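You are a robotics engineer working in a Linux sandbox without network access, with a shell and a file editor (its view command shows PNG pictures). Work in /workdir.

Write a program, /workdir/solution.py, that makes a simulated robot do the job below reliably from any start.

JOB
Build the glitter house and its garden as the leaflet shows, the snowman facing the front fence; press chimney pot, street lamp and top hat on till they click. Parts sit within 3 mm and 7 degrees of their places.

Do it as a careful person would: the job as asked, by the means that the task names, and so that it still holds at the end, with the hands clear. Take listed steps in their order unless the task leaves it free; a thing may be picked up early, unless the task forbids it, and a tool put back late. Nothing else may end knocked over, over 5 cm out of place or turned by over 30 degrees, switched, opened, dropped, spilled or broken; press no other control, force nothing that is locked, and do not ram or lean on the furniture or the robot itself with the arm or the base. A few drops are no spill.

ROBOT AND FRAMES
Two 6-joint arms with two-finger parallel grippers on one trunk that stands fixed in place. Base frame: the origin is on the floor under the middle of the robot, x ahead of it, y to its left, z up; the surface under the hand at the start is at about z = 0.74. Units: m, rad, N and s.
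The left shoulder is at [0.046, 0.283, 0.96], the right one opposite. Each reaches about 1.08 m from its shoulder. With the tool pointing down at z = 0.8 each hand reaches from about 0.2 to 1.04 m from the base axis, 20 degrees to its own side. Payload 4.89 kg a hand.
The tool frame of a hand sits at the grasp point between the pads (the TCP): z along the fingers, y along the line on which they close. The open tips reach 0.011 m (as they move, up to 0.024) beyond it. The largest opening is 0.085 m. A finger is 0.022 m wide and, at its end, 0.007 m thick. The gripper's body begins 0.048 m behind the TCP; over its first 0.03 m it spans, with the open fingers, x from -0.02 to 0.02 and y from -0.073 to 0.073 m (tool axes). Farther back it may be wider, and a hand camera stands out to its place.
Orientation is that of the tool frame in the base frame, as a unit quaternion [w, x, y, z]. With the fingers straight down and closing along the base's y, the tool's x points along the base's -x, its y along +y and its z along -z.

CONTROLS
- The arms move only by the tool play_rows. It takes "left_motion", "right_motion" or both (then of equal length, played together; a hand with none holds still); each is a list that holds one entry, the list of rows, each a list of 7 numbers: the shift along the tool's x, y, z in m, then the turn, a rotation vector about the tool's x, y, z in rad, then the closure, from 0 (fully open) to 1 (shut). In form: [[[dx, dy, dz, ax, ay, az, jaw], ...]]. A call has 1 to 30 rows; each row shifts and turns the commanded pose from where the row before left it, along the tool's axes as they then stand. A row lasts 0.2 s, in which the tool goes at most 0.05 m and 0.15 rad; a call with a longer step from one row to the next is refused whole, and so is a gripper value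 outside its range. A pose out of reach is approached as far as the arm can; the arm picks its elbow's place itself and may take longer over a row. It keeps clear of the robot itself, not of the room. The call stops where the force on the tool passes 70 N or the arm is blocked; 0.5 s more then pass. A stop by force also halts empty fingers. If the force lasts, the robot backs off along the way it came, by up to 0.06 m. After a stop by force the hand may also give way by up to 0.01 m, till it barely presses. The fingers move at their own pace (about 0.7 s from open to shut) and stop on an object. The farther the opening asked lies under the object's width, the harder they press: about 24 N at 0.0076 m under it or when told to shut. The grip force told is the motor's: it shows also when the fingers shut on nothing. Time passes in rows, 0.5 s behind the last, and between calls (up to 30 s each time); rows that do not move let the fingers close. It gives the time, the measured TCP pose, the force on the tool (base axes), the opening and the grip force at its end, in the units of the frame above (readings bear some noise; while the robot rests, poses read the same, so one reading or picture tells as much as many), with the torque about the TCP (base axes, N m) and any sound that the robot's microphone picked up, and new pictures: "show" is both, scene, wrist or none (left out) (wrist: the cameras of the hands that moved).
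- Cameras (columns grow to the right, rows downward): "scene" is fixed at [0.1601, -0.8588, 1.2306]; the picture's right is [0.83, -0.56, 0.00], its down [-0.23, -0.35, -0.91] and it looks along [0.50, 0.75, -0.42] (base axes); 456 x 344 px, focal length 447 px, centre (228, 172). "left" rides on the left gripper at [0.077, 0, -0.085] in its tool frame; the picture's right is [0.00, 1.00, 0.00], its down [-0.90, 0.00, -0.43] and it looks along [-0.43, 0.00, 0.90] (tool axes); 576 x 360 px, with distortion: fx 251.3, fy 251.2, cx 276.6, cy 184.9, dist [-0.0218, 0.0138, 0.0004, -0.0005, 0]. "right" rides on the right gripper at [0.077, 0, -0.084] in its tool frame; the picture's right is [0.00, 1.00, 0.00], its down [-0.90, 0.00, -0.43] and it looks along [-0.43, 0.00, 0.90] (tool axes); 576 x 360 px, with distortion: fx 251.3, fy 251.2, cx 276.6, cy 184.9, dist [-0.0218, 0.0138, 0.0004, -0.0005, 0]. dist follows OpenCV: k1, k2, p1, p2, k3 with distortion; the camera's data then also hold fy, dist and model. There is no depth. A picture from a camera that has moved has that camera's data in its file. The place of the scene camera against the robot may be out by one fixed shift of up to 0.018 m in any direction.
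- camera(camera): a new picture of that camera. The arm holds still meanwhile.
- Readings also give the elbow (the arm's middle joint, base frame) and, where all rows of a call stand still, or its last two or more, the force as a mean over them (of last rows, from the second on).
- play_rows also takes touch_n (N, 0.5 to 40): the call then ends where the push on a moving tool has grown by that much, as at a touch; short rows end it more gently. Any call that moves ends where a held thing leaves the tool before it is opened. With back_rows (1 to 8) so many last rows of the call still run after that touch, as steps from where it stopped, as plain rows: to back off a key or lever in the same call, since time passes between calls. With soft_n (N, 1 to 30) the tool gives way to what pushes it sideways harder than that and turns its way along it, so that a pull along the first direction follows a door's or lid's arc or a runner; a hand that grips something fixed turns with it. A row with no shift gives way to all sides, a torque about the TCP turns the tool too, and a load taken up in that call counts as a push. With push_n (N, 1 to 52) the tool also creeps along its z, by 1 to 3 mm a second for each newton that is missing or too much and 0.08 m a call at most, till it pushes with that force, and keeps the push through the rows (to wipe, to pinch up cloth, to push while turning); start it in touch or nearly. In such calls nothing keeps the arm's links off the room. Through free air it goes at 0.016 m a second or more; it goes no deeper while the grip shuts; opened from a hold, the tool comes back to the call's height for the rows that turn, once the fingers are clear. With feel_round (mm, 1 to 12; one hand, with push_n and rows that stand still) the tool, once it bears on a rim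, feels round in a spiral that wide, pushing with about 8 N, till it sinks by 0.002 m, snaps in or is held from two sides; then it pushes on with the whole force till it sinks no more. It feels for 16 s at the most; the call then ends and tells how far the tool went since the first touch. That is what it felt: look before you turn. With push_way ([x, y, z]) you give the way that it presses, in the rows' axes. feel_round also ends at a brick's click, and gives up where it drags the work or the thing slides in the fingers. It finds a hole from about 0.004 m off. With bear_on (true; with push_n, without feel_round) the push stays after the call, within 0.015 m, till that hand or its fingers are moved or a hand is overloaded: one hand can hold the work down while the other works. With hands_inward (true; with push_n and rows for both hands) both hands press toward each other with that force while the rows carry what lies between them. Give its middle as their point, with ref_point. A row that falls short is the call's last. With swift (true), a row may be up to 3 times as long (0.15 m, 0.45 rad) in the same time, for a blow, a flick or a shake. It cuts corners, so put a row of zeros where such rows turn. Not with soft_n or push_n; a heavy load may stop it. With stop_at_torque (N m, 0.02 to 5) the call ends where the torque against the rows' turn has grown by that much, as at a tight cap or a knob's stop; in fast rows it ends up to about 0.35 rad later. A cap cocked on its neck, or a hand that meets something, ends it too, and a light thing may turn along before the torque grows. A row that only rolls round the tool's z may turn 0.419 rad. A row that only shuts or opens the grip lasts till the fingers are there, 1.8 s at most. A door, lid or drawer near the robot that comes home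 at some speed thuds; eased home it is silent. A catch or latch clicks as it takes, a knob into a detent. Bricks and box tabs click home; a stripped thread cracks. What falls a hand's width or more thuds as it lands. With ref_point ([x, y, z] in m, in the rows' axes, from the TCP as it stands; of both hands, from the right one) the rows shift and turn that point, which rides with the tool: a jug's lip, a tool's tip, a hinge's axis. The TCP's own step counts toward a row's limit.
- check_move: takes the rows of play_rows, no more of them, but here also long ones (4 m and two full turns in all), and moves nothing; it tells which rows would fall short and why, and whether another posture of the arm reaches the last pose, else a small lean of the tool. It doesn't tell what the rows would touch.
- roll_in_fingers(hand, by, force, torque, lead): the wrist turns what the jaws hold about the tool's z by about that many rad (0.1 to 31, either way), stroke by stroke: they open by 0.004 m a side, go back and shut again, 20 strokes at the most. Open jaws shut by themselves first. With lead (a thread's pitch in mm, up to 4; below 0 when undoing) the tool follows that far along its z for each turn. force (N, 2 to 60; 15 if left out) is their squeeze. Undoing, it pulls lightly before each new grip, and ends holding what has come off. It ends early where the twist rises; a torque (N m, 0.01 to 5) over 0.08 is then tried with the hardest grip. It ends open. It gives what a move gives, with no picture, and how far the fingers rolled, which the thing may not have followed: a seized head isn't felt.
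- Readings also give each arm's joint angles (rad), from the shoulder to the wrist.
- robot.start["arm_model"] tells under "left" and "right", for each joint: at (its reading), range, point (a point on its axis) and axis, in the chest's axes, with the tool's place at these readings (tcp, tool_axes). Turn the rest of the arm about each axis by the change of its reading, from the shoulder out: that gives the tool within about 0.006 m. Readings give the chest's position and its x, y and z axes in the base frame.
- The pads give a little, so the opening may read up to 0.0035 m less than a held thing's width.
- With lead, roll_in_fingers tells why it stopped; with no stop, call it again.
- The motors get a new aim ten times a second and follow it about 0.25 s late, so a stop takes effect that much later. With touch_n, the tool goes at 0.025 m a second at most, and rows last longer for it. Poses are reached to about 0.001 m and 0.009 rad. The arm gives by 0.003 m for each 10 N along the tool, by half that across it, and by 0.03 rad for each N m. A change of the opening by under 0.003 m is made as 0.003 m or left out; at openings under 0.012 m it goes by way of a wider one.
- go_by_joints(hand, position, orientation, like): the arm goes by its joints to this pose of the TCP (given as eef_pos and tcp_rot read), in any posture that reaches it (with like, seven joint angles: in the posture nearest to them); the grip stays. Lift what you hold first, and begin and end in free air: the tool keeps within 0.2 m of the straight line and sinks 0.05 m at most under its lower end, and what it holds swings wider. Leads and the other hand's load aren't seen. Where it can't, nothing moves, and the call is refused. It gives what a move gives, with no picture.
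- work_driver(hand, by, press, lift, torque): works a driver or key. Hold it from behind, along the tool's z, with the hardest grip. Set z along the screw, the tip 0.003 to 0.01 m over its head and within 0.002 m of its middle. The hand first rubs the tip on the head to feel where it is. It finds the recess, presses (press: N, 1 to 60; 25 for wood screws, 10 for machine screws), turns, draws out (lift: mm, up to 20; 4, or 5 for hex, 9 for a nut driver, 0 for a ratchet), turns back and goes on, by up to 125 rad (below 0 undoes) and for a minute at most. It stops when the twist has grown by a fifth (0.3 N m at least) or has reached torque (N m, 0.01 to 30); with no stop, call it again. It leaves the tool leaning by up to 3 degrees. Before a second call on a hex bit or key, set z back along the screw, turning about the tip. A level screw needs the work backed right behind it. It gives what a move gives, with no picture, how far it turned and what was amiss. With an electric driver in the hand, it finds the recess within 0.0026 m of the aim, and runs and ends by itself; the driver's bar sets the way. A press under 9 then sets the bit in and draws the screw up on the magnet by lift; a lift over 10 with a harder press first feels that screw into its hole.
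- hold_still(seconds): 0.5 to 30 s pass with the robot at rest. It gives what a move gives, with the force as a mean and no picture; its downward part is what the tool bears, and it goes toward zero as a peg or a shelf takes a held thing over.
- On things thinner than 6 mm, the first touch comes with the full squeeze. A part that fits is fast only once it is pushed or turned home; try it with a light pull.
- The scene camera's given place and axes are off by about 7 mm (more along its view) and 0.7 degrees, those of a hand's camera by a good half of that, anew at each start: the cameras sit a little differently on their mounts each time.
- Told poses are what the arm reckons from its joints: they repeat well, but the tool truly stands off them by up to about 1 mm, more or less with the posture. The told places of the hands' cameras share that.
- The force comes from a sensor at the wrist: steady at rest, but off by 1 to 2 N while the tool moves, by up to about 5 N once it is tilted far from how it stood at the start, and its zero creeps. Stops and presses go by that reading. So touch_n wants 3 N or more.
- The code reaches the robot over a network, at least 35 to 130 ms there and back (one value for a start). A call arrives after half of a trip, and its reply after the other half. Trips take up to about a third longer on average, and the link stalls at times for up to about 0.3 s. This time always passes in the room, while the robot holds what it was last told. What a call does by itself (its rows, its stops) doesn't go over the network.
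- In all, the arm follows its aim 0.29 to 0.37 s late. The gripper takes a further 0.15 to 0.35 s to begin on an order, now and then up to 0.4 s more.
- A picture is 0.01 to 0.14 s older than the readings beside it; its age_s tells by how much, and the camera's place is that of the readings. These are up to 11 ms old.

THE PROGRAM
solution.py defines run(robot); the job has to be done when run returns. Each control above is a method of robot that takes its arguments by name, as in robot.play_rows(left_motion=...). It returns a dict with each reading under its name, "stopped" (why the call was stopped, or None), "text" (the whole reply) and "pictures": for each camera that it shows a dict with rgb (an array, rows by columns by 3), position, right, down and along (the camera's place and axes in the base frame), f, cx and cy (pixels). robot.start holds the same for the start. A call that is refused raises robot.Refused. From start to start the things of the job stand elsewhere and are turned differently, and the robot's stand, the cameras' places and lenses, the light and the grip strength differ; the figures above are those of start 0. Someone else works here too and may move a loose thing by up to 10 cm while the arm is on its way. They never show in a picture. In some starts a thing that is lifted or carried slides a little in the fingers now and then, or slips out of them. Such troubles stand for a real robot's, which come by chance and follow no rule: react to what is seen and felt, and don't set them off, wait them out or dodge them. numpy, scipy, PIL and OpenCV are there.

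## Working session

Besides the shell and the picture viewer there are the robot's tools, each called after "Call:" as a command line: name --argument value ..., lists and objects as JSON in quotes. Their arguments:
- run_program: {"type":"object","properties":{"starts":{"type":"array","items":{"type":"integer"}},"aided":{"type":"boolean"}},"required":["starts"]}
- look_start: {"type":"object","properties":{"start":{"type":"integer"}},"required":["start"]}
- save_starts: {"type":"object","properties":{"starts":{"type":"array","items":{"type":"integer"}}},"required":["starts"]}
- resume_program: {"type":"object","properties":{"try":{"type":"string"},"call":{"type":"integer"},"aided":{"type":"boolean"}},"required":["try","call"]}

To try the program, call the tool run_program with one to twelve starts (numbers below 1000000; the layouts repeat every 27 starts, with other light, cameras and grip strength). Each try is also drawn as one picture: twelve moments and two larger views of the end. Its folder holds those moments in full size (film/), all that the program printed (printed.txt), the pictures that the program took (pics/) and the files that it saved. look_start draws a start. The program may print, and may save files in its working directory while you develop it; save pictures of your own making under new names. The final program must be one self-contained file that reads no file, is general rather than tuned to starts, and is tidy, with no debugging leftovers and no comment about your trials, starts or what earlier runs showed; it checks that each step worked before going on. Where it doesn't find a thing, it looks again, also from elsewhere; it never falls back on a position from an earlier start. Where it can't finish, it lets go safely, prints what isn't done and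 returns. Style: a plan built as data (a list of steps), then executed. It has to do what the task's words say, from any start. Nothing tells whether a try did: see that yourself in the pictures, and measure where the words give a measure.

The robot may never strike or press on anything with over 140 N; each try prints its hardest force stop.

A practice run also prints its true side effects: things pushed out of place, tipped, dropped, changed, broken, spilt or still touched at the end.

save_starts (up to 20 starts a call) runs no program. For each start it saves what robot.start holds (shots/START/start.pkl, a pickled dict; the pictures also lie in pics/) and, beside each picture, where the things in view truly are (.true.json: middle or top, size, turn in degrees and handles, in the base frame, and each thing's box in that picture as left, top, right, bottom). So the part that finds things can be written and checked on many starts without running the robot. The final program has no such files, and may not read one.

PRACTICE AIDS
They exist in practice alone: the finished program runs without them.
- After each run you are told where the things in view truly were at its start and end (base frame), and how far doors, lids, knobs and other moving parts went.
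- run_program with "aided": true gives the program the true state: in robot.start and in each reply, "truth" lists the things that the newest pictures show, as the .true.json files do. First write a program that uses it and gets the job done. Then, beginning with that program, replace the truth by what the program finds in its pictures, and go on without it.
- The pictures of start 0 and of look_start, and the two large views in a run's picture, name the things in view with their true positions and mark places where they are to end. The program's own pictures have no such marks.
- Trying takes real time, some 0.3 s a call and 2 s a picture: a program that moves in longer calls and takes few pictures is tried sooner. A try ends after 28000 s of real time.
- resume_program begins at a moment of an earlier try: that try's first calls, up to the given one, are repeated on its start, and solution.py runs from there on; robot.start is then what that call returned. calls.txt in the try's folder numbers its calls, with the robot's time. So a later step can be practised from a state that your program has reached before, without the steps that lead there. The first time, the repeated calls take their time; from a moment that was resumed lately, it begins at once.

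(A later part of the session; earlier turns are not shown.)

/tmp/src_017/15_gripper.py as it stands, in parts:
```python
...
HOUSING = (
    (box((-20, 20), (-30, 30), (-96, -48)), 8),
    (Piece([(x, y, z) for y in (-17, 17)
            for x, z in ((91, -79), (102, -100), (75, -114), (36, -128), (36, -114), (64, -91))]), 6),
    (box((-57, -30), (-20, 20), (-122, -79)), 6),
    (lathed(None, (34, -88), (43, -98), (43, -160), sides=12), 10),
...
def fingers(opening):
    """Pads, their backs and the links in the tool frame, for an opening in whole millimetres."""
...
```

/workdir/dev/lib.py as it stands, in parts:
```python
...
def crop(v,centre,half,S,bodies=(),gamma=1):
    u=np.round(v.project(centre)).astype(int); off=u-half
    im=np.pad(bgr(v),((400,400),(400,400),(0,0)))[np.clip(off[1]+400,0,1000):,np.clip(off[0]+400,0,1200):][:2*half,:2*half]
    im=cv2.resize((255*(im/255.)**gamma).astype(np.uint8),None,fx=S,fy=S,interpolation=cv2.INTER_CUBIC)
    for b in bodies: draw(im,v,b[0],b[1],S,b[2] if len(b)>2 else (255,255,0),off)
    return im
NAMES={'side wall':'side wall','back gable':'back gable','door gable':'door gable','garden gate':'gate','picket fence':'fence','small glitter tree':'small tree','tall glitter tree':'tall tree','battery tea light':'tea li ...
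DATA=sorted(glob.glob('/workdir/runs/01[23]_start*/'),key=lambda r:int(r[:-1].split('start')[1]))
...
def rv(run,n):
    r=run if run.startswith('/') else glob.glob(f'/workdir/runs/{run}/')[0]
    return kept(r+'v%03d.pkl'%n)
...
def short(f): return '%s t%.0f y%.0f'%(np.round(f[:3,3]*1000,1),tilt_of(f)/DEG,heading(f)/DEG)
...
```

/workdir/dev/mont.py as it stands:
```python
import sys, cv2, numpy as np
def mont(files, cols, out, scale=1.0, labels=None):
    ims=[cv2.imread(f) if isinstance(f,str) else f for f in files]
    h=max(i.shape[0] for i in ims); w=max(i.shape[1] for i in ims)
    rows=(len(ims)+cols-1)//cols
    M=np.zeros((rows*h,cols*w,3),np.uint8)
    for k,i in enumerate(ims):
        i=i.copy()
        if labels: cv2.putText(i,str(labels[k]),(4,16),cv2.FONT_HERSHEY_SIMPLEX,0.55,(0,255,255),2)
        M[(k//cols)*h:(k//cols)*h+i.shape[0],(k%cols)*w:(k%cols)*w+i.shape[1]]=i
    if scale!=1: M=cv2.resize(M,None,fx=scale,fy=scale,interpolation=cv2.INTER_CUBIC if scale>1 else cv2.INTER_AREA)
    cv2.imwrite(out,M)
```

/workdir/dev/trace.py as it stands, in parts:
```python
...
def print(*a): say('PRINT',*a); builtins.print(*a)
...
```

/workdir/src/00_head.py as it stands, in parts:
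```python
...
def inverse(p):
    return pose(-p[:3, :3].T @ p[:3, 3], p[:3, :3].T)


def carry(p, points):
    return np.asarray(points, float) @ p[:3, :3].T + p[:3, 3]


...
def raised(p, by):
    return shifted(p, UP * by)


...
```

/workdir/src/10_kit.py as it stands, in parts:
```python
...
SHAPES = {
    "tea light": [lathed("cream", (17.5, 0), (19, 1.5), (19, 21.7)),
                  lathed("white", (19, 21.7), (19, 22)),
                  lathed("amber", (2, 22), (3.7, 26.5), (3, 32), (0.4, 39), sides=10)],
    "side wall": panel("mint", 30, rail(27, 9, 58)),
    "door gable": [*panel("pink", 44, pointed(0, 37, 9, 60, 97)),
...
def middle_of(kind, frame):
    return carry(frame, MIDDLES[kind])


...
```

```bash
cd /workdir/dev; cat > /tmp/a.py <<'E'
from lib import *
ims=[]
for n in (61,62,64,66,67,69,72,73,84,85,87,88):
    v=rv('024_start3',n); w=v.other['where'].get('chimney pot')
    if os.path.exists('/workdir/runs/024_start3/h%03d.pkl'%n): w=pickle.load(open('/workdir/runs/024_start3/h%03d.pkl'%n,'rb'))[1]
    im=crop(v,middle_of('chimney pot',w),30,5); cv2.putText(im,str(n),(5,20),0,0.7,(0,255,0),2); ims.append(im)
cv2.imwrite('/workdir/v/a.png',np.vstack([np.hstack(ims[i:i+4]) for i in (0,4,8)]))
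E
./py /tmp/a.py
```

```text
(no output)
```

View /workdir/v/a.png

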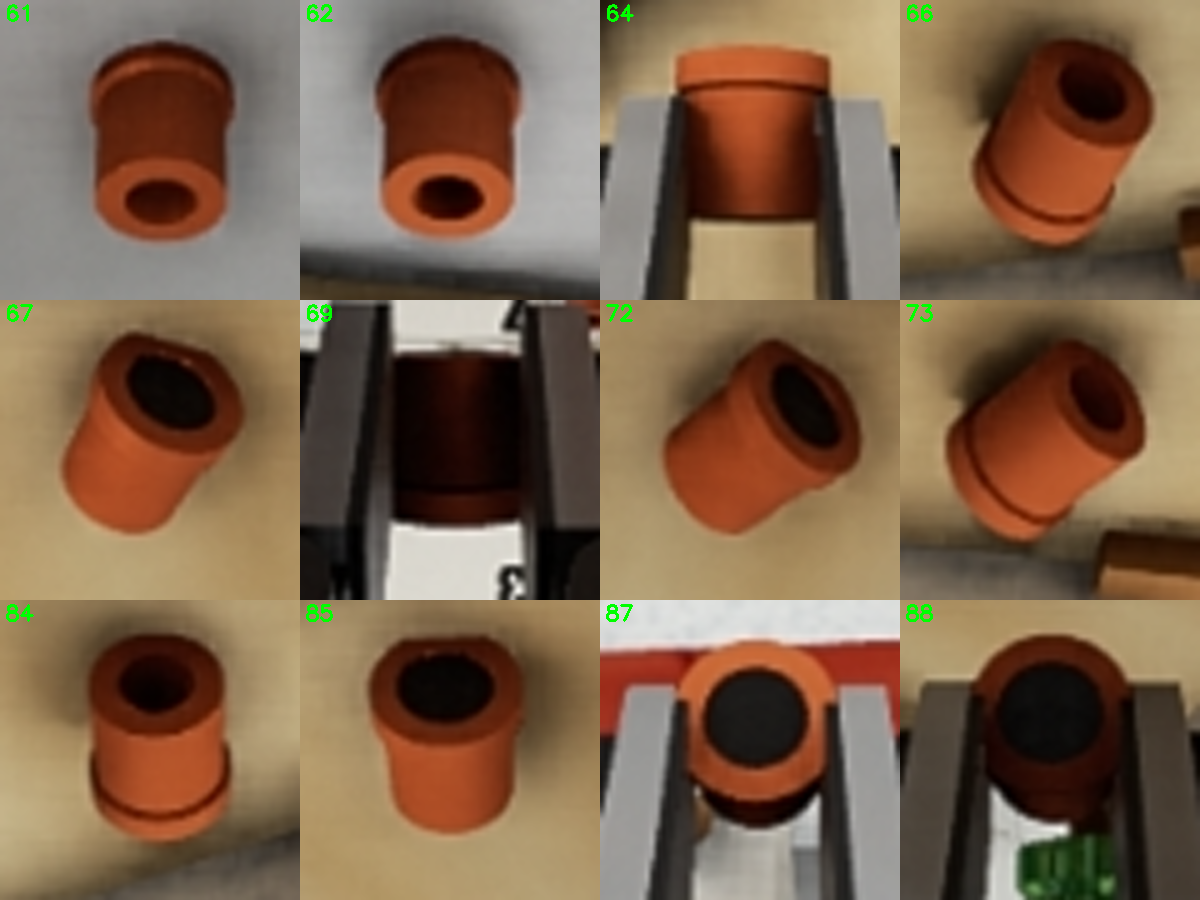

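```bash
cd /workdir/dev; cat > /tmp/a.py <<'E'
from lib import *
ims=[]
roof=rv('024_start3',61).other['where']['roof']; print(short(roof), roof[:3,2])
for n in (58,59,69,87):
    v=rv('024_start3',n)
    b=[(SHAPES['roof'],roof)]
    if os.path.exists('/workdir/runs/024_start3/h%03d.pkl'%n): b.append((SHAPES['chimney pot'],pickle.load(open('/workdir/runs/024_start3/h%03d.pkl'%n,'rb'))[1],(0,255,0)))
    im=crop(v,carry(roof,[0,0,0.075]),45 if n<60 else 90,8 if n<60 else 4,b); cv2.putText(im,str(n),(5,20),0,0.7,(0,255,0),2); ims.append(im)
    for t in v.other['truth']:
        if t['name'] in('glitter roof','chimney pot','back gable','door gable'): print(n,t['name'],carry(v.other['base'],t['centre'])*1000,t['tilt'],t['yaw'])
cv2.imwrite('/workdir/v/a.png',np.vstack([np.hstack(ims[i:i+2]) for i in (0,2)]))
E
./py /tmp/a.py; grep -h -A8 "STEP chimney" ../runs/024_start1/log.txt ../runs/017_start{10,0}/log.txt | cut -c1-170
```

```text
[40.7 30.3 40.7] t1 y-1 [0.003 0.016 1.   ]
58 back gable [69.851 29.848 39.998] 0 -90.0
58 door gable [ 9.851 29.69  39.998] 0 -90.0
58 glitter roof [40.851 29.772 79.998] 0 90.0
58 chimney pot [  18.187 -479.289  -14.002] 180 3.0
59 back gable [69.851 29.848 39.998] 0 -90.0
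59 door gable [ 9.851 29.69  39.998] 0 -90.0
59 glitter roof [40.851 29.772 79.998] 0 90.0
59 chimney pot [  18.187 -479.289  -14.002] 180 3.0
69 back gable [69.851 29.848 39.998] 0 -90.0
69 door gable [ 9.851 29.69  39.998] 0 -90.0
69 glitter roof [40.851 29.772 79.998] 0 90.0
69 chimney pot [ 41.845  31.774 144.998] 0 105.0
87 back gable [69.851 29.848 39.998] 1 -90.0
87 door gable [ 9.851 29.69  39.998] 0 -90.0
87 glitter roof [35.848 30.759 83.998] 7 90.0
87 chimney pot [ 40.845  31.772 145.998] 1 -165.0
[258 550 640] == STEP chimney pot
[265 567 656] close v65 chimney pot 0.50 [-117.6 -322.6  -12.9] t0 y-4 err [ 0.4 -0.9 -0. ] tilt 0.0/0.0
[267 567 660] move 0.6 take 0.2 lean 0 open 33 leave 0.1 lean 0 open 31 to [ 40.8  29.8 110.6] t0 y0
[274 583 675] picked gap 14.8 f 38
[278 589 685] inhand v68 chimney pot 0.44 moved [-0.  -0.   0.6] | prior err [ 0.2  0.3 -0.3] tilt 0.2/0.0 | fit err [0.2 0.3 0.3] tilt 0.3/0.0
[281 595 698]   touch [-0.1  0.5  2.4] [0.2 0.4 0.8]
[282 596 703]   push 8 [-0.2  0.4  2.1] [0.  0.7 7.7]
[283 598 709]   heard snap
[283 598 709]   push 13 [0.1 0.7 1.1] [ 0.1  0.7 13.9]
--
[244 571 649] == STEP chimney pot
[251 589 667] close v71 chimney pot 0.58 [-117.5 -434.5  -12.9] t0 y-2 err [-0.4 -0.2  0.3] tilt 0.0/0.0
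[251 589 668] move 0.5 take 0.1 lean 0 open 34 leave 0.1 lean 0 open 32 to [ 40.7  30.6 110.9] t0 y0
[255 600 677]   free [-0.1  0.6  0.5] [-0.2 -0.7 -1. ]
[257 604 682]   free [-0.3  0.7  0.2] [ 0.2 -0.6 -1.2]
[257 604 682] picked gap 14.8
[261 610 692] inhand v74 chimney pot 0.51 moved [-0.2  0.   0.2] | prior err [ 0.4 -0.5  0.3] tilt 0.1/0.0 | fit err [ 0.2 -0.5  0.4] tilt 0.1/0.0
[264 615 700]   heard snap
[265 616 702]   touch [-0.7  0.3  2. ] [ 0.2 -0.7 -1.2]
--
[250 556 677] == STEP chimney pot
[257 574 694] close v65 chimney pot 0.43 [ 113.7 -283.8  -22.1] t4 y1 err [ 0.1 -0.   0.6] tilt 4.1/0.0
[257 574 700] move 1.9 take 1.0 lean 12 open 24 leave 0.1 lean 10 open 32 to [ 40.3  30.4 110.3] t0 y0
[263 591 715]   free [-0.3 -0.3 -0.1] [ 1.1  0.  -0.2]
[265 594 720]   free [-0.1 -0.2  0.4] [ 1.2 -0.3 -1.1]
[265 594 720] picked gap 14.7
[269 601 731] inhand v68 chimney pot 0.58 moved [-0.2 -0.   1.6] | prior err [-0.5 -0.3 -0.3] tilt 0.2/2.0 | fit err [-0.7 -0.3  1.2] tilt 0.2/2.0
[272 605 740]   heard snap
[273 606 743]   touch [0.5 0.3 3.3] [ 0.1  0.1 -0.6]
```

View /workdir/v/a.png

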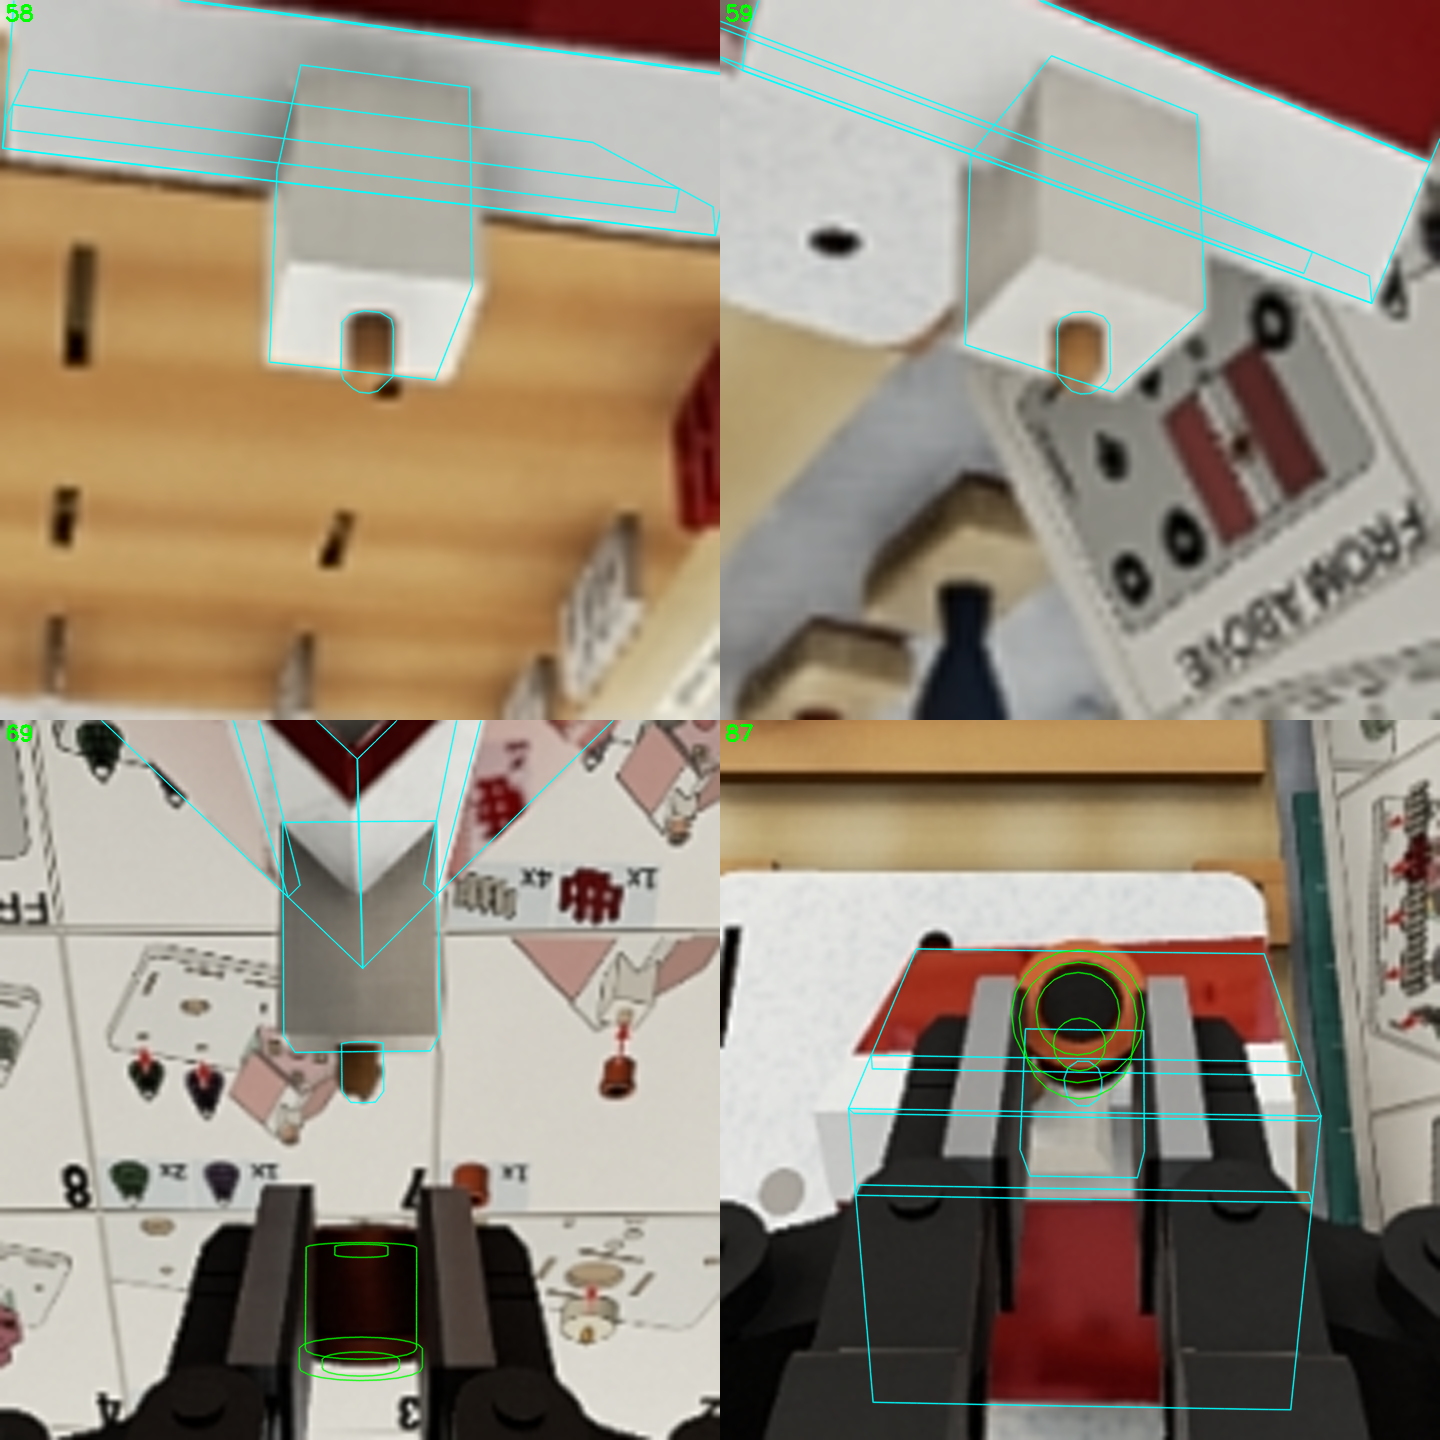

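```bash
cd /workdir/dev; cat > /tmp/a.py <<'E'
from lib import *
R='024_start3'
roof=rv(R,61).other['where']['roof']
for n in (69,75,81,87):
    v=rv(R,n); pot=pickle.load(open('/workdir/runs/%s/h%03d.pkl'%(R,n),'rb'))[1]
    held=inverse(v.tool)@pot
    print(n,'pot',short(pot),'held',(carry(held,[0,0,0.008])*1000).round(1),held[:3,2].round(2))
    tool=raised(v.tool,0.1107-pot[2,3])
    for p in fingers(15)[:6:2]+[h for h,_ in HOUSING[:3]]:
        c=carry(tool,p.corners)*1000; print('   low',c[c[:,2].argmin()].round(1))
v=rv(R,69); im=crop(v,carry(roof,[0,0,0.09]),110,5,[(fingers(15),v.tool,(0,255,0))],0.6)
cv2.imwrite('/workdir/v/a.png',im)
E
./py /tmp/a.py; sed -n '284,296p' ../runs/024_start3/calls.txt | cut -c1-400; ls ../runs/024_start3/film
```

```text
69 pot [ 40.8  31.4 138.5] t0 y-0 held [-5.9  0.  19.8] [-0.87  0.   -0.5 ]
   low [ 34.6  23.9 102.8]
   low [ 32.6  16.9 107.4]
   low [ -7.2  21.9 116.5]
   low [-30.8  61.4 130.2]
   low [-93.2  48.4  84.2]
   low [-32.7  51.5 189. ]
75 pot [ 40.3  31.2 138.2] t0 y0 held [-6.3 -0.  20.4] [-0.87 -0.   -0.5 ]
   low [ 33.3  23.7 102.8]
   low [ 31.4  16.7 107.4]
   low [ -8.4  21.7 116.7]
   low [-32.   61.2 130.3]
   low [-94.6  48.   84.6]
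   low [-33.6  51.4 189.1]
81 pot [ 40.9  31.7 138.3] t0 y0 held [-6.1 -0.  20.6] [-0.87 -0.   -0.5 ]
   low [ 33.8  24.2 103. ]
   low [ 31.9  17.2 107.6]
   low [ -7.9  22.2 116.8]
   low [-31.6  61.6 130.5]
   low [-94.   48.5  84.7]
   low [-33.2  51.7 189.3]
87 pot [ 40.8  31.4 138.5] t0 y-90 held [ 3.1  0.  21.6] [ 0.77  0.   -0.64]
   low [ 33.3  22.9 107.4]
   low [ 26.3  21.8 112.3]
   low [ 31.4  -5.8 127.6]
   low [ 71.  -36.7 145.6]
   low [ 58.4 -51.3 230.9]
   low [ 61.  -84.3 137.2]
284 615.6 s camera
285 616.6 s play_rows
286 619.6 s play_rows
287 620.7 s play_rows
288 621.9 s play_rows
289 622.8 s play_rows
290 625.1 s play_rows
291 626.2 s play_rows
292 627.4 s play_rows
293 628.3 s play_rows
294 630.6 s play_rows
295 631.6 s play_rows
296 632.9 s play_rows
00_0s.png
01_46s.png
02_120s.png
03_174s.png
04_279s.png
05_392s.png
06_614s.png
07_838s.png
08_1035s.png
09_1210s.png
10_1493s.png
11_1664s.png
```

View /workdir/v/a.png

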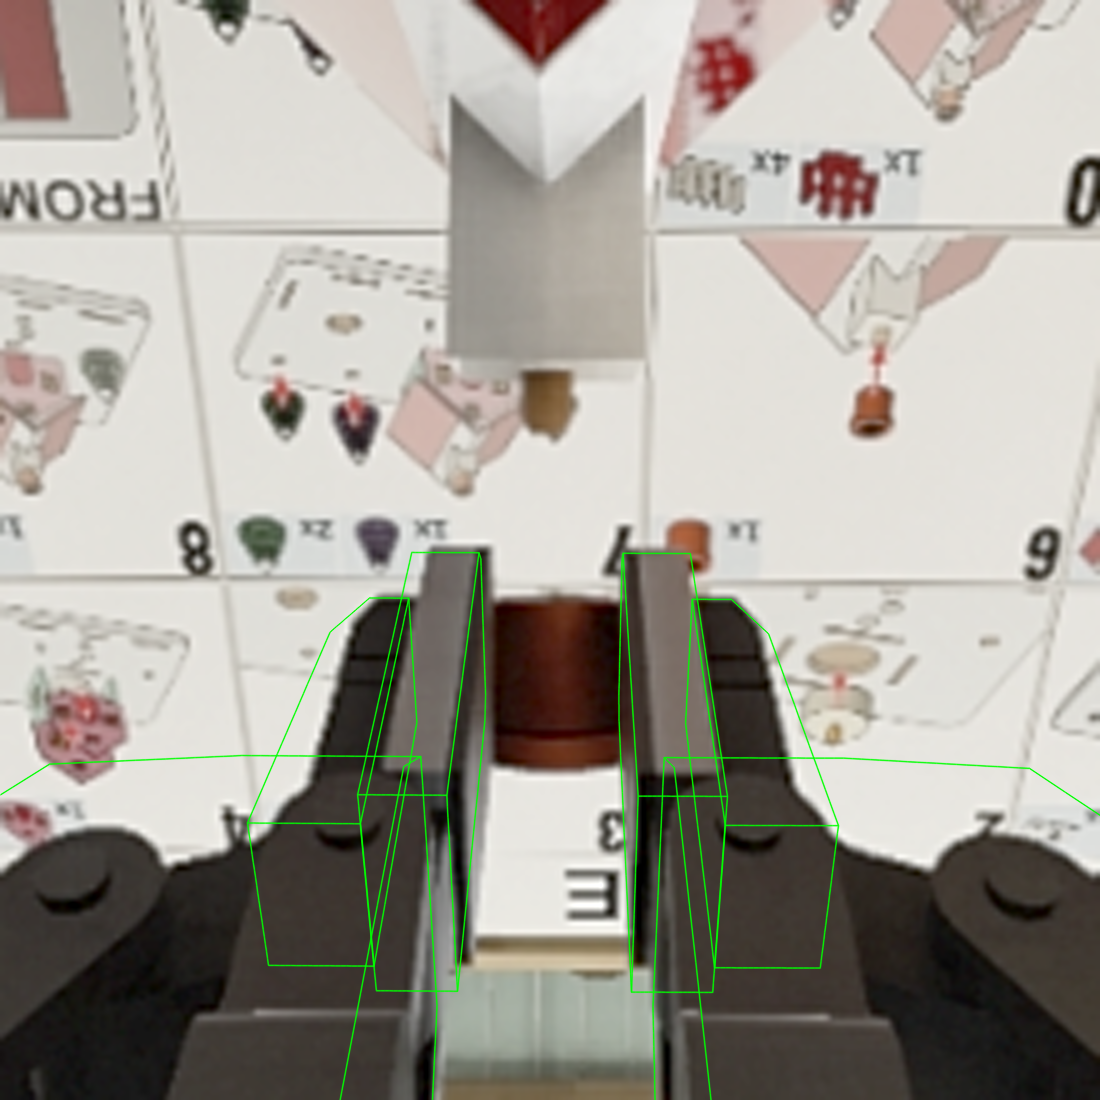

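```bash
cd /workdir; sed -n '/STEP tea light/,$p' runs/024_start1/log.txt | cut -c1-175 | grep -v "^\S* \S* \S* move" | head -190
```

```text
[51 129 129] == STEP tea light
[59 155 150] close v23 tea light 0.69 [ -85.4 -214.4  -12.9] t0 y1 err [ 0.3 -0.9 -0.6] tilt 0.3/0.0
[69 177 176] picked gap 37.6 f 12
[73 182 182] inhand v26 tea light 0.47 moved [-0.6 -0.2 -0. ] | prior err [ 0.9 -0.1 -1.3] tilt 0.2/0.0 | fit err [ 0.3 -0.4 -1.3] tilt 0.5/0.0
[76 188 193]   touch [-0.3  0.7 -0.1] [ 0.2 -0.1  0.3]
[83 202 207] close v27 tea light 0.53 [39.3 30.3 -9.7] t1 y-2 err [-0.3 -0.1 -1.3] tilt 0.5/0.0
[83 202 207] == STEP right wall
[91 221 225] close v30 right wall 0.61 [ 74.9 294.9 -13. ] t0 y0 err [ 1.8 -1.6  0.8] tilt 0.0/0.0 yaw -0.2
[101 240 246]   touch [ -0.8  -1.  -11.3] [-3.5 -0.7 -0.9]
[103 244 253] picked gap 4.8 f 38
[107 252 264] inhand v33 side wall 0.40 moved [-0.2 -0.1 -1.5] | prior err [2.  0.4 0.3] tilt 0.3/0.0 yaw -0.3 | fit err [ 1.9  0.3 -1.2] tilt 0.3/0.0 yaw -0.3
[110 257 272]   touch [0.6 0.2 9.5] [ 0.3  0.  -0.3]
[111 259 276]   push 8 [0.6 0.2 9.4] [ 0.1 -0.5  6. ]
[112 263 289]   stopped stopped in row 5 (left hand): it sank and bears again, or is held from two sides; the commanded pose is now the measured one
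[113 264 292]   push 10 feel_round [ 0.3  1.2 -0.2] [-0.1 -0.2 -0.2]
[120 281 310] close v34 right wall 0.61 [39.6 -4.2 -9. ] t0 y90 err [ 1.4 -0.6  0.8] tilt 0.0/0.0 yaw -0.2
[120 281 310] == STEP left wall
[127 297 326] close v37 left wall 0.54 [  5.2 294.8 -13. ] t0 y0 err [ 2.2 -1.5  0.8] tilt 0.0/0.0 yaw -0.2
[137 316 347]   touch [-1.2 -0.1 -6.8] [-3.3  0.2  0.4]
[139 319 354] picked gap 4.8 f 38
[143 328 366] inhand v40 side wall 0.38 moved [-0.  -0.1 -0. ] | prior err [2.  0.2 4.9] tilt 0.3/0.0 yaw 0.1 | fit err [2.  0.1 4.9] tilt 0.4/0.0 yaw 0.1
[146 333 373]   touch [ 0.8  0.8 12.4] [-0.1  0.  -0.1]
[147 334 377]   push 8 [ 0.6  0.7 12.2] [-1.6  1.3  6.7]
[148 338 386]   stopped stopped in row 5 (left hand): it sank and bears again, or is held from two sides; the commanded pose is now the measured one
[149 339 389]   push 10 feel_round [0.5 1.  4. ] [-0.6  0.5 -0.1]
[156 354 404] close v41 left wall 0.58 [39.9 64.1 -9. ] t0 y90 err [ 1.  -1.3  0.8] tilt 0.0/0.0 yaw -0.2
[156 354 404] == STEP door gable
[163 370 419] close v44 door gable 0.68 [  4.6 202.2 -13. ] t0 y-0 err [ 1.2 -1.1  0.3] tilt 0.0/0.0 yaw -0.2
[172 390 439] picked gap 4.8 f 38
[176 396 446] inhand v47 door gable 0.25 moved [0.  0.1 0.1] | prior err [-0.5 -0.5  0.7] tilt 0.3/0.0 yaw -0.2 | fit err [-0.5 -0.4  0.8] tilt 0.3/0.0 yaw -0.2
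[177 398 449]   free [-3.5 -0.1 13. ] [-0.9 -0.3 -0.3]
[181 403 459]   touch [-0.   0.1  8.9] [-0.3 -0.2 -0.7]
[182 404 464]   push 8 [ 0.2 -0.1  0.2] [-3.7 -1.   4.8]
[190 421 481] close v48 door gable 0.56 [10.6 29.9 -9. ] t0 y0 err [ 0.6 -0.4  0.3] tilt 0.0/0.0 yaw -0.2
[190 421 481] == STEP back gable
[197 434 494] close v51 back gable 0.59 [ 75.1 201.9 -13. ] t0 y0 err [ 1.7 -1.6  0.3] tilt 0.0/0.0 yaw -0.2
[207 454 517]   touch [ -0.6  -0.1 -10.6] [-2.6 -0.9  0.4]
[209 458 526] picked gap 4.8 f 38
[213 463 533] inhand v54 back gable 0.76 moved [ 0.2  0.2 -1.3] | prior err [ 0.3 -1.7  0.1] tilt 0.3/0.0 yaw -0.2 | fit err [ 0.6 -1.5 -1.2] tilt 0.4/0.0 yaw -0.3
[214 466 536]   free [ 4.1  0.2 12.9] [-0.5  0.  -0.1]
[218 470 544]   touch [0.1 0.3 8.1] [-0.2 -0.4 -0.1]
[219 472 548]   push 8 [ 0.1 -0.3  7.7] [-1.2 -0.4  6.4]
[220 474 554]   stopped stopped in row 5 (left hand): it sank and bears again, or is held from two sides; the commanded pose is now the measured one
[221 476 557]   push 10 feel_round [ 0.5 -0.6 -0.1] [-0.8  0.5 -0.1]
[228 491 573] close v55 back gable 0.58 [70.8 30.1 -9. ] t0 y0 err [ 0.8 -0.4  0.3] tilt 0.0/0.0 yaw -0.2
[228 491 573] == STEP roof
[236 513 593] close v58 roof 0.80 [  49.  -231.8  -13. ] t0 y180 err [ 0.7 -1.1 -0.2] tilt 0.0/0.0 yaw -0.5
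[244 524 606] picked gap 22.0 f 41
[248 531 616] inhand v61 roof 0.74 moved [ 0.1 -0.4 -0.1] | prior err [-0.1 -1.   0.2] tilt 0.1/0.0 yaw -0.3 | fit err [-0.  -1.3  0.2] tilt 0.7/0.0 yaw -0.4
[251 537 627]   touch [0.1 0.8 0.7] [-0.1 -0.3 -0.3]
[258 550 640] close v62 roof 0.79 [40.5 29.1 40.6] t1 y-0 err [ 1.  -0.8 -0.5] tilt 0.6/0.0 yaw -0.6
[258 550 640] == STEP chimney pot
[265 567 656] close v65 chimney pot 0.50 [-117.6 -322.6  -12.9] t0 y-4 err [ 0.4 -0.9 -0. ] tilt 0.0/0.0
[274 583 675] picked gap 14.8 f 38
[278 589 685] inhand v68 chimney pot 0.44 moved [-0.  -0.   0.6] | prior err [ 0.2  0.3 -0.3] tilt 0.2/0.0 | fit err [0.2 0.3 0.3] tilt 0.3/0.0
[281 595 698]   touch [-0.1  0.5  2.4] [0.2 0.4 0.8]
[282 596 703]   push 8 [-0.2  0.4  2.1] [0.  0.7 7.7]
[283 598 709]   heard snap
[283 598 709]   push 13 [0.1 0.7 1.1] [ 0.1  0.7 13.9]
[291 614 725] close v69 chimney pot 0.57 [ 41.3  29.8 112.1] t0 y0 err [ 0.6 -0.5  0. ] tilt 0.3/0.0
[291 614 725] == STEP tall tree
[298 635 746] close v72 tall tree 0.79 [  73.4 -393.1  -13. ] t0 y-0 err [ 0.1 -1.5 -0.3] tilt 0.0/0.0
[306 655 769] picked gap 36.4 f 24
[310 661 778] inhand v75 tall tree 0.63 moved [ 0.1 -0.1 -1.4] | prior err [ 0.2 -0.2 -0.4] tilt 0.2/0.0 | fit err [ 0.3 -0.3 -1.8] tilt 0.4/0.0
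[313 666 786]   touch [-0.   0.3  8.5] [-0.2  0.1 -0.3]
[314 668 790]   push 8 [0.4 0.2 0.2] [2.2 2.3 2.6]
[321 682 805] close v76 tall tree 0.86 [ 64.4 -50.5  -9. ] t0 y94 err [ 0.2 -1.  -0.3] tilt 0.0/0.0
[321 682 805] == STEP back tree
[328 698 820] close v79 back tree 0.82 [-126.  -363.8  -13. ] t0 y-6 err [-0.2 -1.  -0.3] tilt 0.0/0.0
[336 717 841] picked gap 32.8 f 24
[338 722 848]   stopped stopped in row 11 (right hand): the held thing left the tool; the commanded pose is now the measured one
[339 723 849] PRINT back tree: the part left the right hand
[347 736 864] search v83 back tree 0.81 [  24.3 -160.5  -13. ] t0 y-1
[353 758 883] close v86 back tree 0.75 [  25.6 -160.3  -13. ] t0 y-6 err [-0.3 -0.5 -0.3] tilt 0.0/0.0
[361 775 902] picked gap 32.8 f 24
[365 779 908] inhand v89 small tree 0.46 moved [-0.1 -0.3 -0.2] | prior err [-0.3 -0.4 -0.4] tilt 0.1/1.0 | fit err [-0.4 -0.7 -0.7] tilt 0.1/1.0
[368 786 919]   touch [-0.1  0.2  0.8] [-0.1 -0.1  0.6]
[375 800 933] close v90 back tree 0.83 [  64.1 -110.4   -9. ] t0 y49 err [-0.5 -0.9 -0.3] tilt 0.0/0.0
[375 800 933] == STEP left tree
[382 818 949] close v93 left tree 0.61 [-117.5 -501.4   -0.7] t108 y138 err [ 0.6 -1.1 -1.4] tilt 108.0/108.0
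[390 834 965] picked gap 32.4 f 24
[394 843 979] inhand v96 small tree 0.44 moved [ 0.3 -0.4 -1.9] | prior err [-0.9  1.   2.4] tilt 0.1/2.0 | fit err [-0.6  0.6  0.4] tilt 0.7/2.0
[395 846 982]   free [-1.5  5.1 13.4] [-0.1 -0.4 -0.5]
[399 850 990]   touch [ 0.8 -0.1 11.4] [-1.5  1.4 -0.6]
[400 852 995]   push 8 [0.3 0.3 3.3] [-2.1  1.2  1.4]
[407 865 1010] close v97 left tree 0.82 [-3.6 95.5 -9. ] t0 y-41 err [ 0.2 -0.5 -0.3] tilt 0.0/0.0
[407 865 1010] == STEP street lamp
[414 882 1026] close v100 street lamp 0.62 [-158.  -280.3  -10.8] t83 y0 -
[424 899 1045] picked gap 12.0 f 40
[428 906 1055] inhand v103 street lamp 0.38 moved [ 3.3 -0.2 -0.4] | prior - | fit -
[431 912 1068]   touch [0.6 0.  0.8] [-0.1 -0.3  0.8]
[432 913 1074]   push 8 [0.5 0.3 0.5] [-0.2 -0.9  9.3]
[433 915 1082]   heard snap
[433 915 1082]   push 13 [ 0.5  0.6 -0.7] [-0.3 -1.9 11.7]
[442 934 1106] close v104 street lamp 0.57 [-27.4 -14.4   0. ] t0 y-1 -
[442 934 1106] == STEP snowman
[449 952 1125] close v107 snowman 0.55 [ -58.5 -269.6  -13. ] t0 y-2 err [-0.1 -0.2  0.3] tilt 0.0/0.0 yaw -2.2
[458 975 1154] picked gap 26.0 f 25
[462 980 1161] inhand v110 snowman 0.56 moved [-0.1 -0.1  0.7] | prior err [ 0.1  0.  -1. ] tilt 0.1/0.0 yaw -2.1 | fit err [-0.  -0.1 -0.2] tilt 0.1/0.0 yaw -2.1
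[465 986 1173]   touch [0.3 0.  0.1] [-0.1  0.   0.8]
[472 1000 1188] close v111 snowman 0.54 [ -3.4 -76.9  -9. ] t0 y2 err [ 0.3 -0.9  0.3] tilt 0.0/0.0 yaw -0.1
[472 1000 1188] == STEP top hat
[479 1018 1207] close v114 top hat 0.74 [  12.9 -438.   -12.9] t1 y0 -
[487 1032 1221] picked gap 15.6 f 36
[491 1038 1229] inhand v117 top hat 0.66 moved [-0.1 -0.  -0.8] | prior - | fit -
[494 1044 1242]   touch [ 0.2 -0.1  2.5] [0.3 0.8 0.5]
[495 1045 1248]   heard snap
[495 1045 1248]   push 8 [0.6 0.8 0.8] [-0.1  1.   6.7]
[503 1062 1267] close v118 top hat 0.73 [ -3.6 -76.8  42.5] t1 y-1 -
[503 1062 1267] == STEP gate
[511 1081 1285] close v121 gate 0.65 [-65.1 202.1 -13. ] t0 y0 err [ 1.5 -0.9  0.8] tilt 0.0/0.0 yaw -0.2
[521 1100 1310]   touch [ -0.5   0.3 -10.1] [-3.3 -2.5 -1. ]
[523 1103 1320] picked gap 4.8 f 38
[527 1112 1332] inhand v124 gate 0.27 moved [ 0.1 -0.9 -1.4] | prior err [ 0.1  0.4 -0.1] tilt 0.1/0.0 yaw 0.5 | fit err [ 0.2 -0.4 -1.5] tilt 0.3/0.0 yaw 0.5
[530 1118 1341]   touch [-0.4 -0.3  8.9] [-0.6  0.4 -0.1]
[531 1119 1346]   push 8 [-0.2  0.4  8.5] [-1.8  1.4  7.1]
[532 1123 1359]   stopped stopped in row 5 (left hand): it sank and bears again, or is held from two sides; the commanded pose is now the measured one
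[533 1124 1362]   push 10 feel_round [-0.7  1.5 -0.2] [-0.8  1.2  0.7]
[540 1140 1380] close v125 gate 0.75 [-63.9  29.7  -9. ] t0 y-0 err [ 1.1 -1.3  0.8] tilt 0.0/0.0 yaw -0.2
[540 1140 1380] == STEP right fence
[547 1159 1400] close v128 right fence 0.49 [-65.4 294.8 -13. ] t0 y-0 err [ 1.5 -1.2  0.3] tilt 0.0/0.0 yaw -0.2
[557 1178 1428]   touch [-0.5 -0.  -7.4] [-2.3 -0.7  0. ]
[559 1182 1438] picked gap 4.8 f 38
[563 1188 1447] inhand v131 fence 0.17 moved [-0.   0.2  0.9] | prior err [-0.5 -1.  12.6] tilt 0.2/0.0 yaw -0.5 | fit err [-0.5 -0.8 13.5] tilt 0.2/0.0 yaw -0.5
[566 1193 1460]   touch [-0.8 -0.1 11.8] [0.4 0.6 0.7]
[567 1195 1465]   push 8 [-0.4 -0.3 11.8] [-1.2  1.2  7.7]
[568 1209 1516]   stopped stopped in row 5 (left hand): it sank and bears again, or is held from two sides; the commanded pose is now the measured one
[569 1210 1521]   push 10 feel_round [-1.1  0.9 11.6] [ 0.  -1.  -0.3]
[573 1215 1532]   touch [ 1.7  1.3 21.1] [-0.6  0.5  0.1]
[574 1217 1537]   push 8 [ 1.7  1.2 21.1] [-1.8  1.7  6.9]
[575 1222 1554]   stopped stopped in row 5 (left hand): it sank and bears again, or is held from two sides; the commanded pose is now the measured one
[576 1222 1557]   push 10 feel_round [-0.6  0.7 11.4] [0.4 0.3 0.2]
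[583 1238 1573] close v132 right fence 0.37 [-63.8 -82.7  -9. ] t0 y0 err [ 0.8 -0.7  0.3] tilt 0.0/0.0 yaw -0.2
[583 1238 1573] == STEP middle fence
[590 1256 1589] close v135 middle fence 0.37 [-65.7 380.1 -13. ] t0 y0 err [ 0.6 -0.9  0.3] tilt 0.0/0.0 yaw -0.2
[599 1275 1610] picked gap 4.8 f 38
[604 1286 1624] inhand v138 fence 0.23 moved [-0.  -0.3 -1.2] | prior err [-0.3  0.7  0.4] tilt 0.1/0.0 yaw 0.6 | fit err [-0.3  0.4 -0.8] tilt 0.2/0.0 yaw 0.6
[607 1291 1634]   touch [-0.7 -0.5  9.5] [ 0.1 -0.7 -0.8]
[608 1293 1639]   push 8 [-0.6 -0.7  9.5] [-1.1  1.   7.1]
[609 1297 1651]   stopped stopped in row 5 (left hand): it sank and bears again, or is held from two sides; the commanded pose is now the measured one
[610 1298 1655]   push 10 feel_round [-1.5  1.8  0. ] [ 0.2 -1.2  1. ]
[617 1311 1669] close v139 middle fence NONE
[617 1311 1669] PRINT middle fence: it is not where it was last seen
[625 1325 1685] search v142 middle fence 0.41 [ 53.7 -73.1   4.3] t90 y99
[630 1339 1697] close v145 middle fence 0.36 [ 53.9 -72.5   4.6] t90 y99 err [99.3  5.9 -5.6] tilt 90.0/0.0 yaw -80.7
[635 1349 1706] close v147 middle fence 0.35 [ 55.3 -74.6   3.2] t90 y-81 err [100.6   4.1  -7. ] tilt 90.0/0.0 yaw -81.5
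[647 1369 1728] PRINT middle fence: the fingers closed to 49 mm
[658 1389 1745] close v151 middle fence 0.39 [ 54.7 -75.8   2.7] t90 y92 err [99.9  5.2 -7.5] tilt 90.0/0.0 yaw -88.3
[670 1407 1763] PRINT middle fence: the fingers closed to 49 mm
[679 1426 1778] close v155 middle fence 0.39 [ 53.9 -77.7   2.6] t90 y95 err [99.1  2.4 -7.6] tilt 90.0/0.0 yaw -85.5
[691 1443 1796] PRINT middle fence: the fingers closed to 49 mm
[702 1464 1814] close v159 middle fence 0.40 [ 56.3 -79.   -0.5] t90 y93 err [101.5   1.5 -10.7] tilt 90.0/0.0 yaw -86.8
[702 1464 1819] PRINT middle fence: there is no room to take it
[713 1490 1841] close v162 middle fence 0.42 [ 57.3 -80.   -0. ] t90 y94 err [102.5   0.4 -10.3] tilt 90.0/0.0 yaw -86.5
[713 1490 1845] PRINT middle fence: there is no room to take it
[723 1513 1866] close v165 middle fence 0.43 [ 57.1 -80.1   0.2] t90 y95 err [102.3  -0.2 -10. ] tilt 90.0/0.0 yaw -84.9
[723 1513 1870] PRINT middle fence: there is no room to take it
[733 1537 1889] close v168 middle fence 0.41 [ 56.8 -79.9   0.1] t90 y95 err [102.    0.1 -10.1] tilt 90.0/0.0 yaw -85.6
[733 1537 1893] PRINT middle fence: there is no room to take it
[743 1560 1911] close v171 middle fence 0.43 [ 56.6 -79.3   0.5] t90 y95 err [101.8   0.6  -9.8] tilt 90.0/0.0 yaw -84.9
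[743 1560 1915] PRINT middle fence: there is no room to take it
[753 1583 1935] close v174 middle fence 0.44 [ 56.4 -78.8   1. ] t90 y96 err [101.6   0.8  -9.2] tilt 90.0/0.0 yaw -84.2
[753 1583 1939] PRINT middle fence: there is no room to take it
[763 1607 1958] close v177 middle fence 0.43 [ 56.5 -78.4   0.6] t90 y96 err [101.7   1.3  -9.6] tilt 90.0/0.0 yaw -84.4
[763 1607 1963] PRINT middle fence: there is no room to take it
[763 1607 1963] PRINT Stopped: the middle fence would not go into its place
[766 1618 1971] PRINT Not done: middle fence, left fence, side fence
[766 1618 1971] END
```

```bash
cd /workdir/dev; cat > /tmp/a.py <<'E'
from lib import *
R='024_start1'; ims=[]
for n,name in ((132,'right fence'),(133,'right fence'),(135,'middle fence'),(136,'middle fence'),(139,'middle fence'),(140,'middle fence')):
    v=rv(R,n); w=v.other['where'][name]
    im=crop(v,middle_of('fence',w),70,3); cv2.putText(im,str(n),(5,20),0,0.7,(0,255,0),2); ims.append(im)
cv2.imwrite('/workdir/v/a.png',np.vstack([np.hstack(ims[i:i+3]) for i in (0,3)]))
E
./py /tmp/a.py
```

```text
(no output)
```

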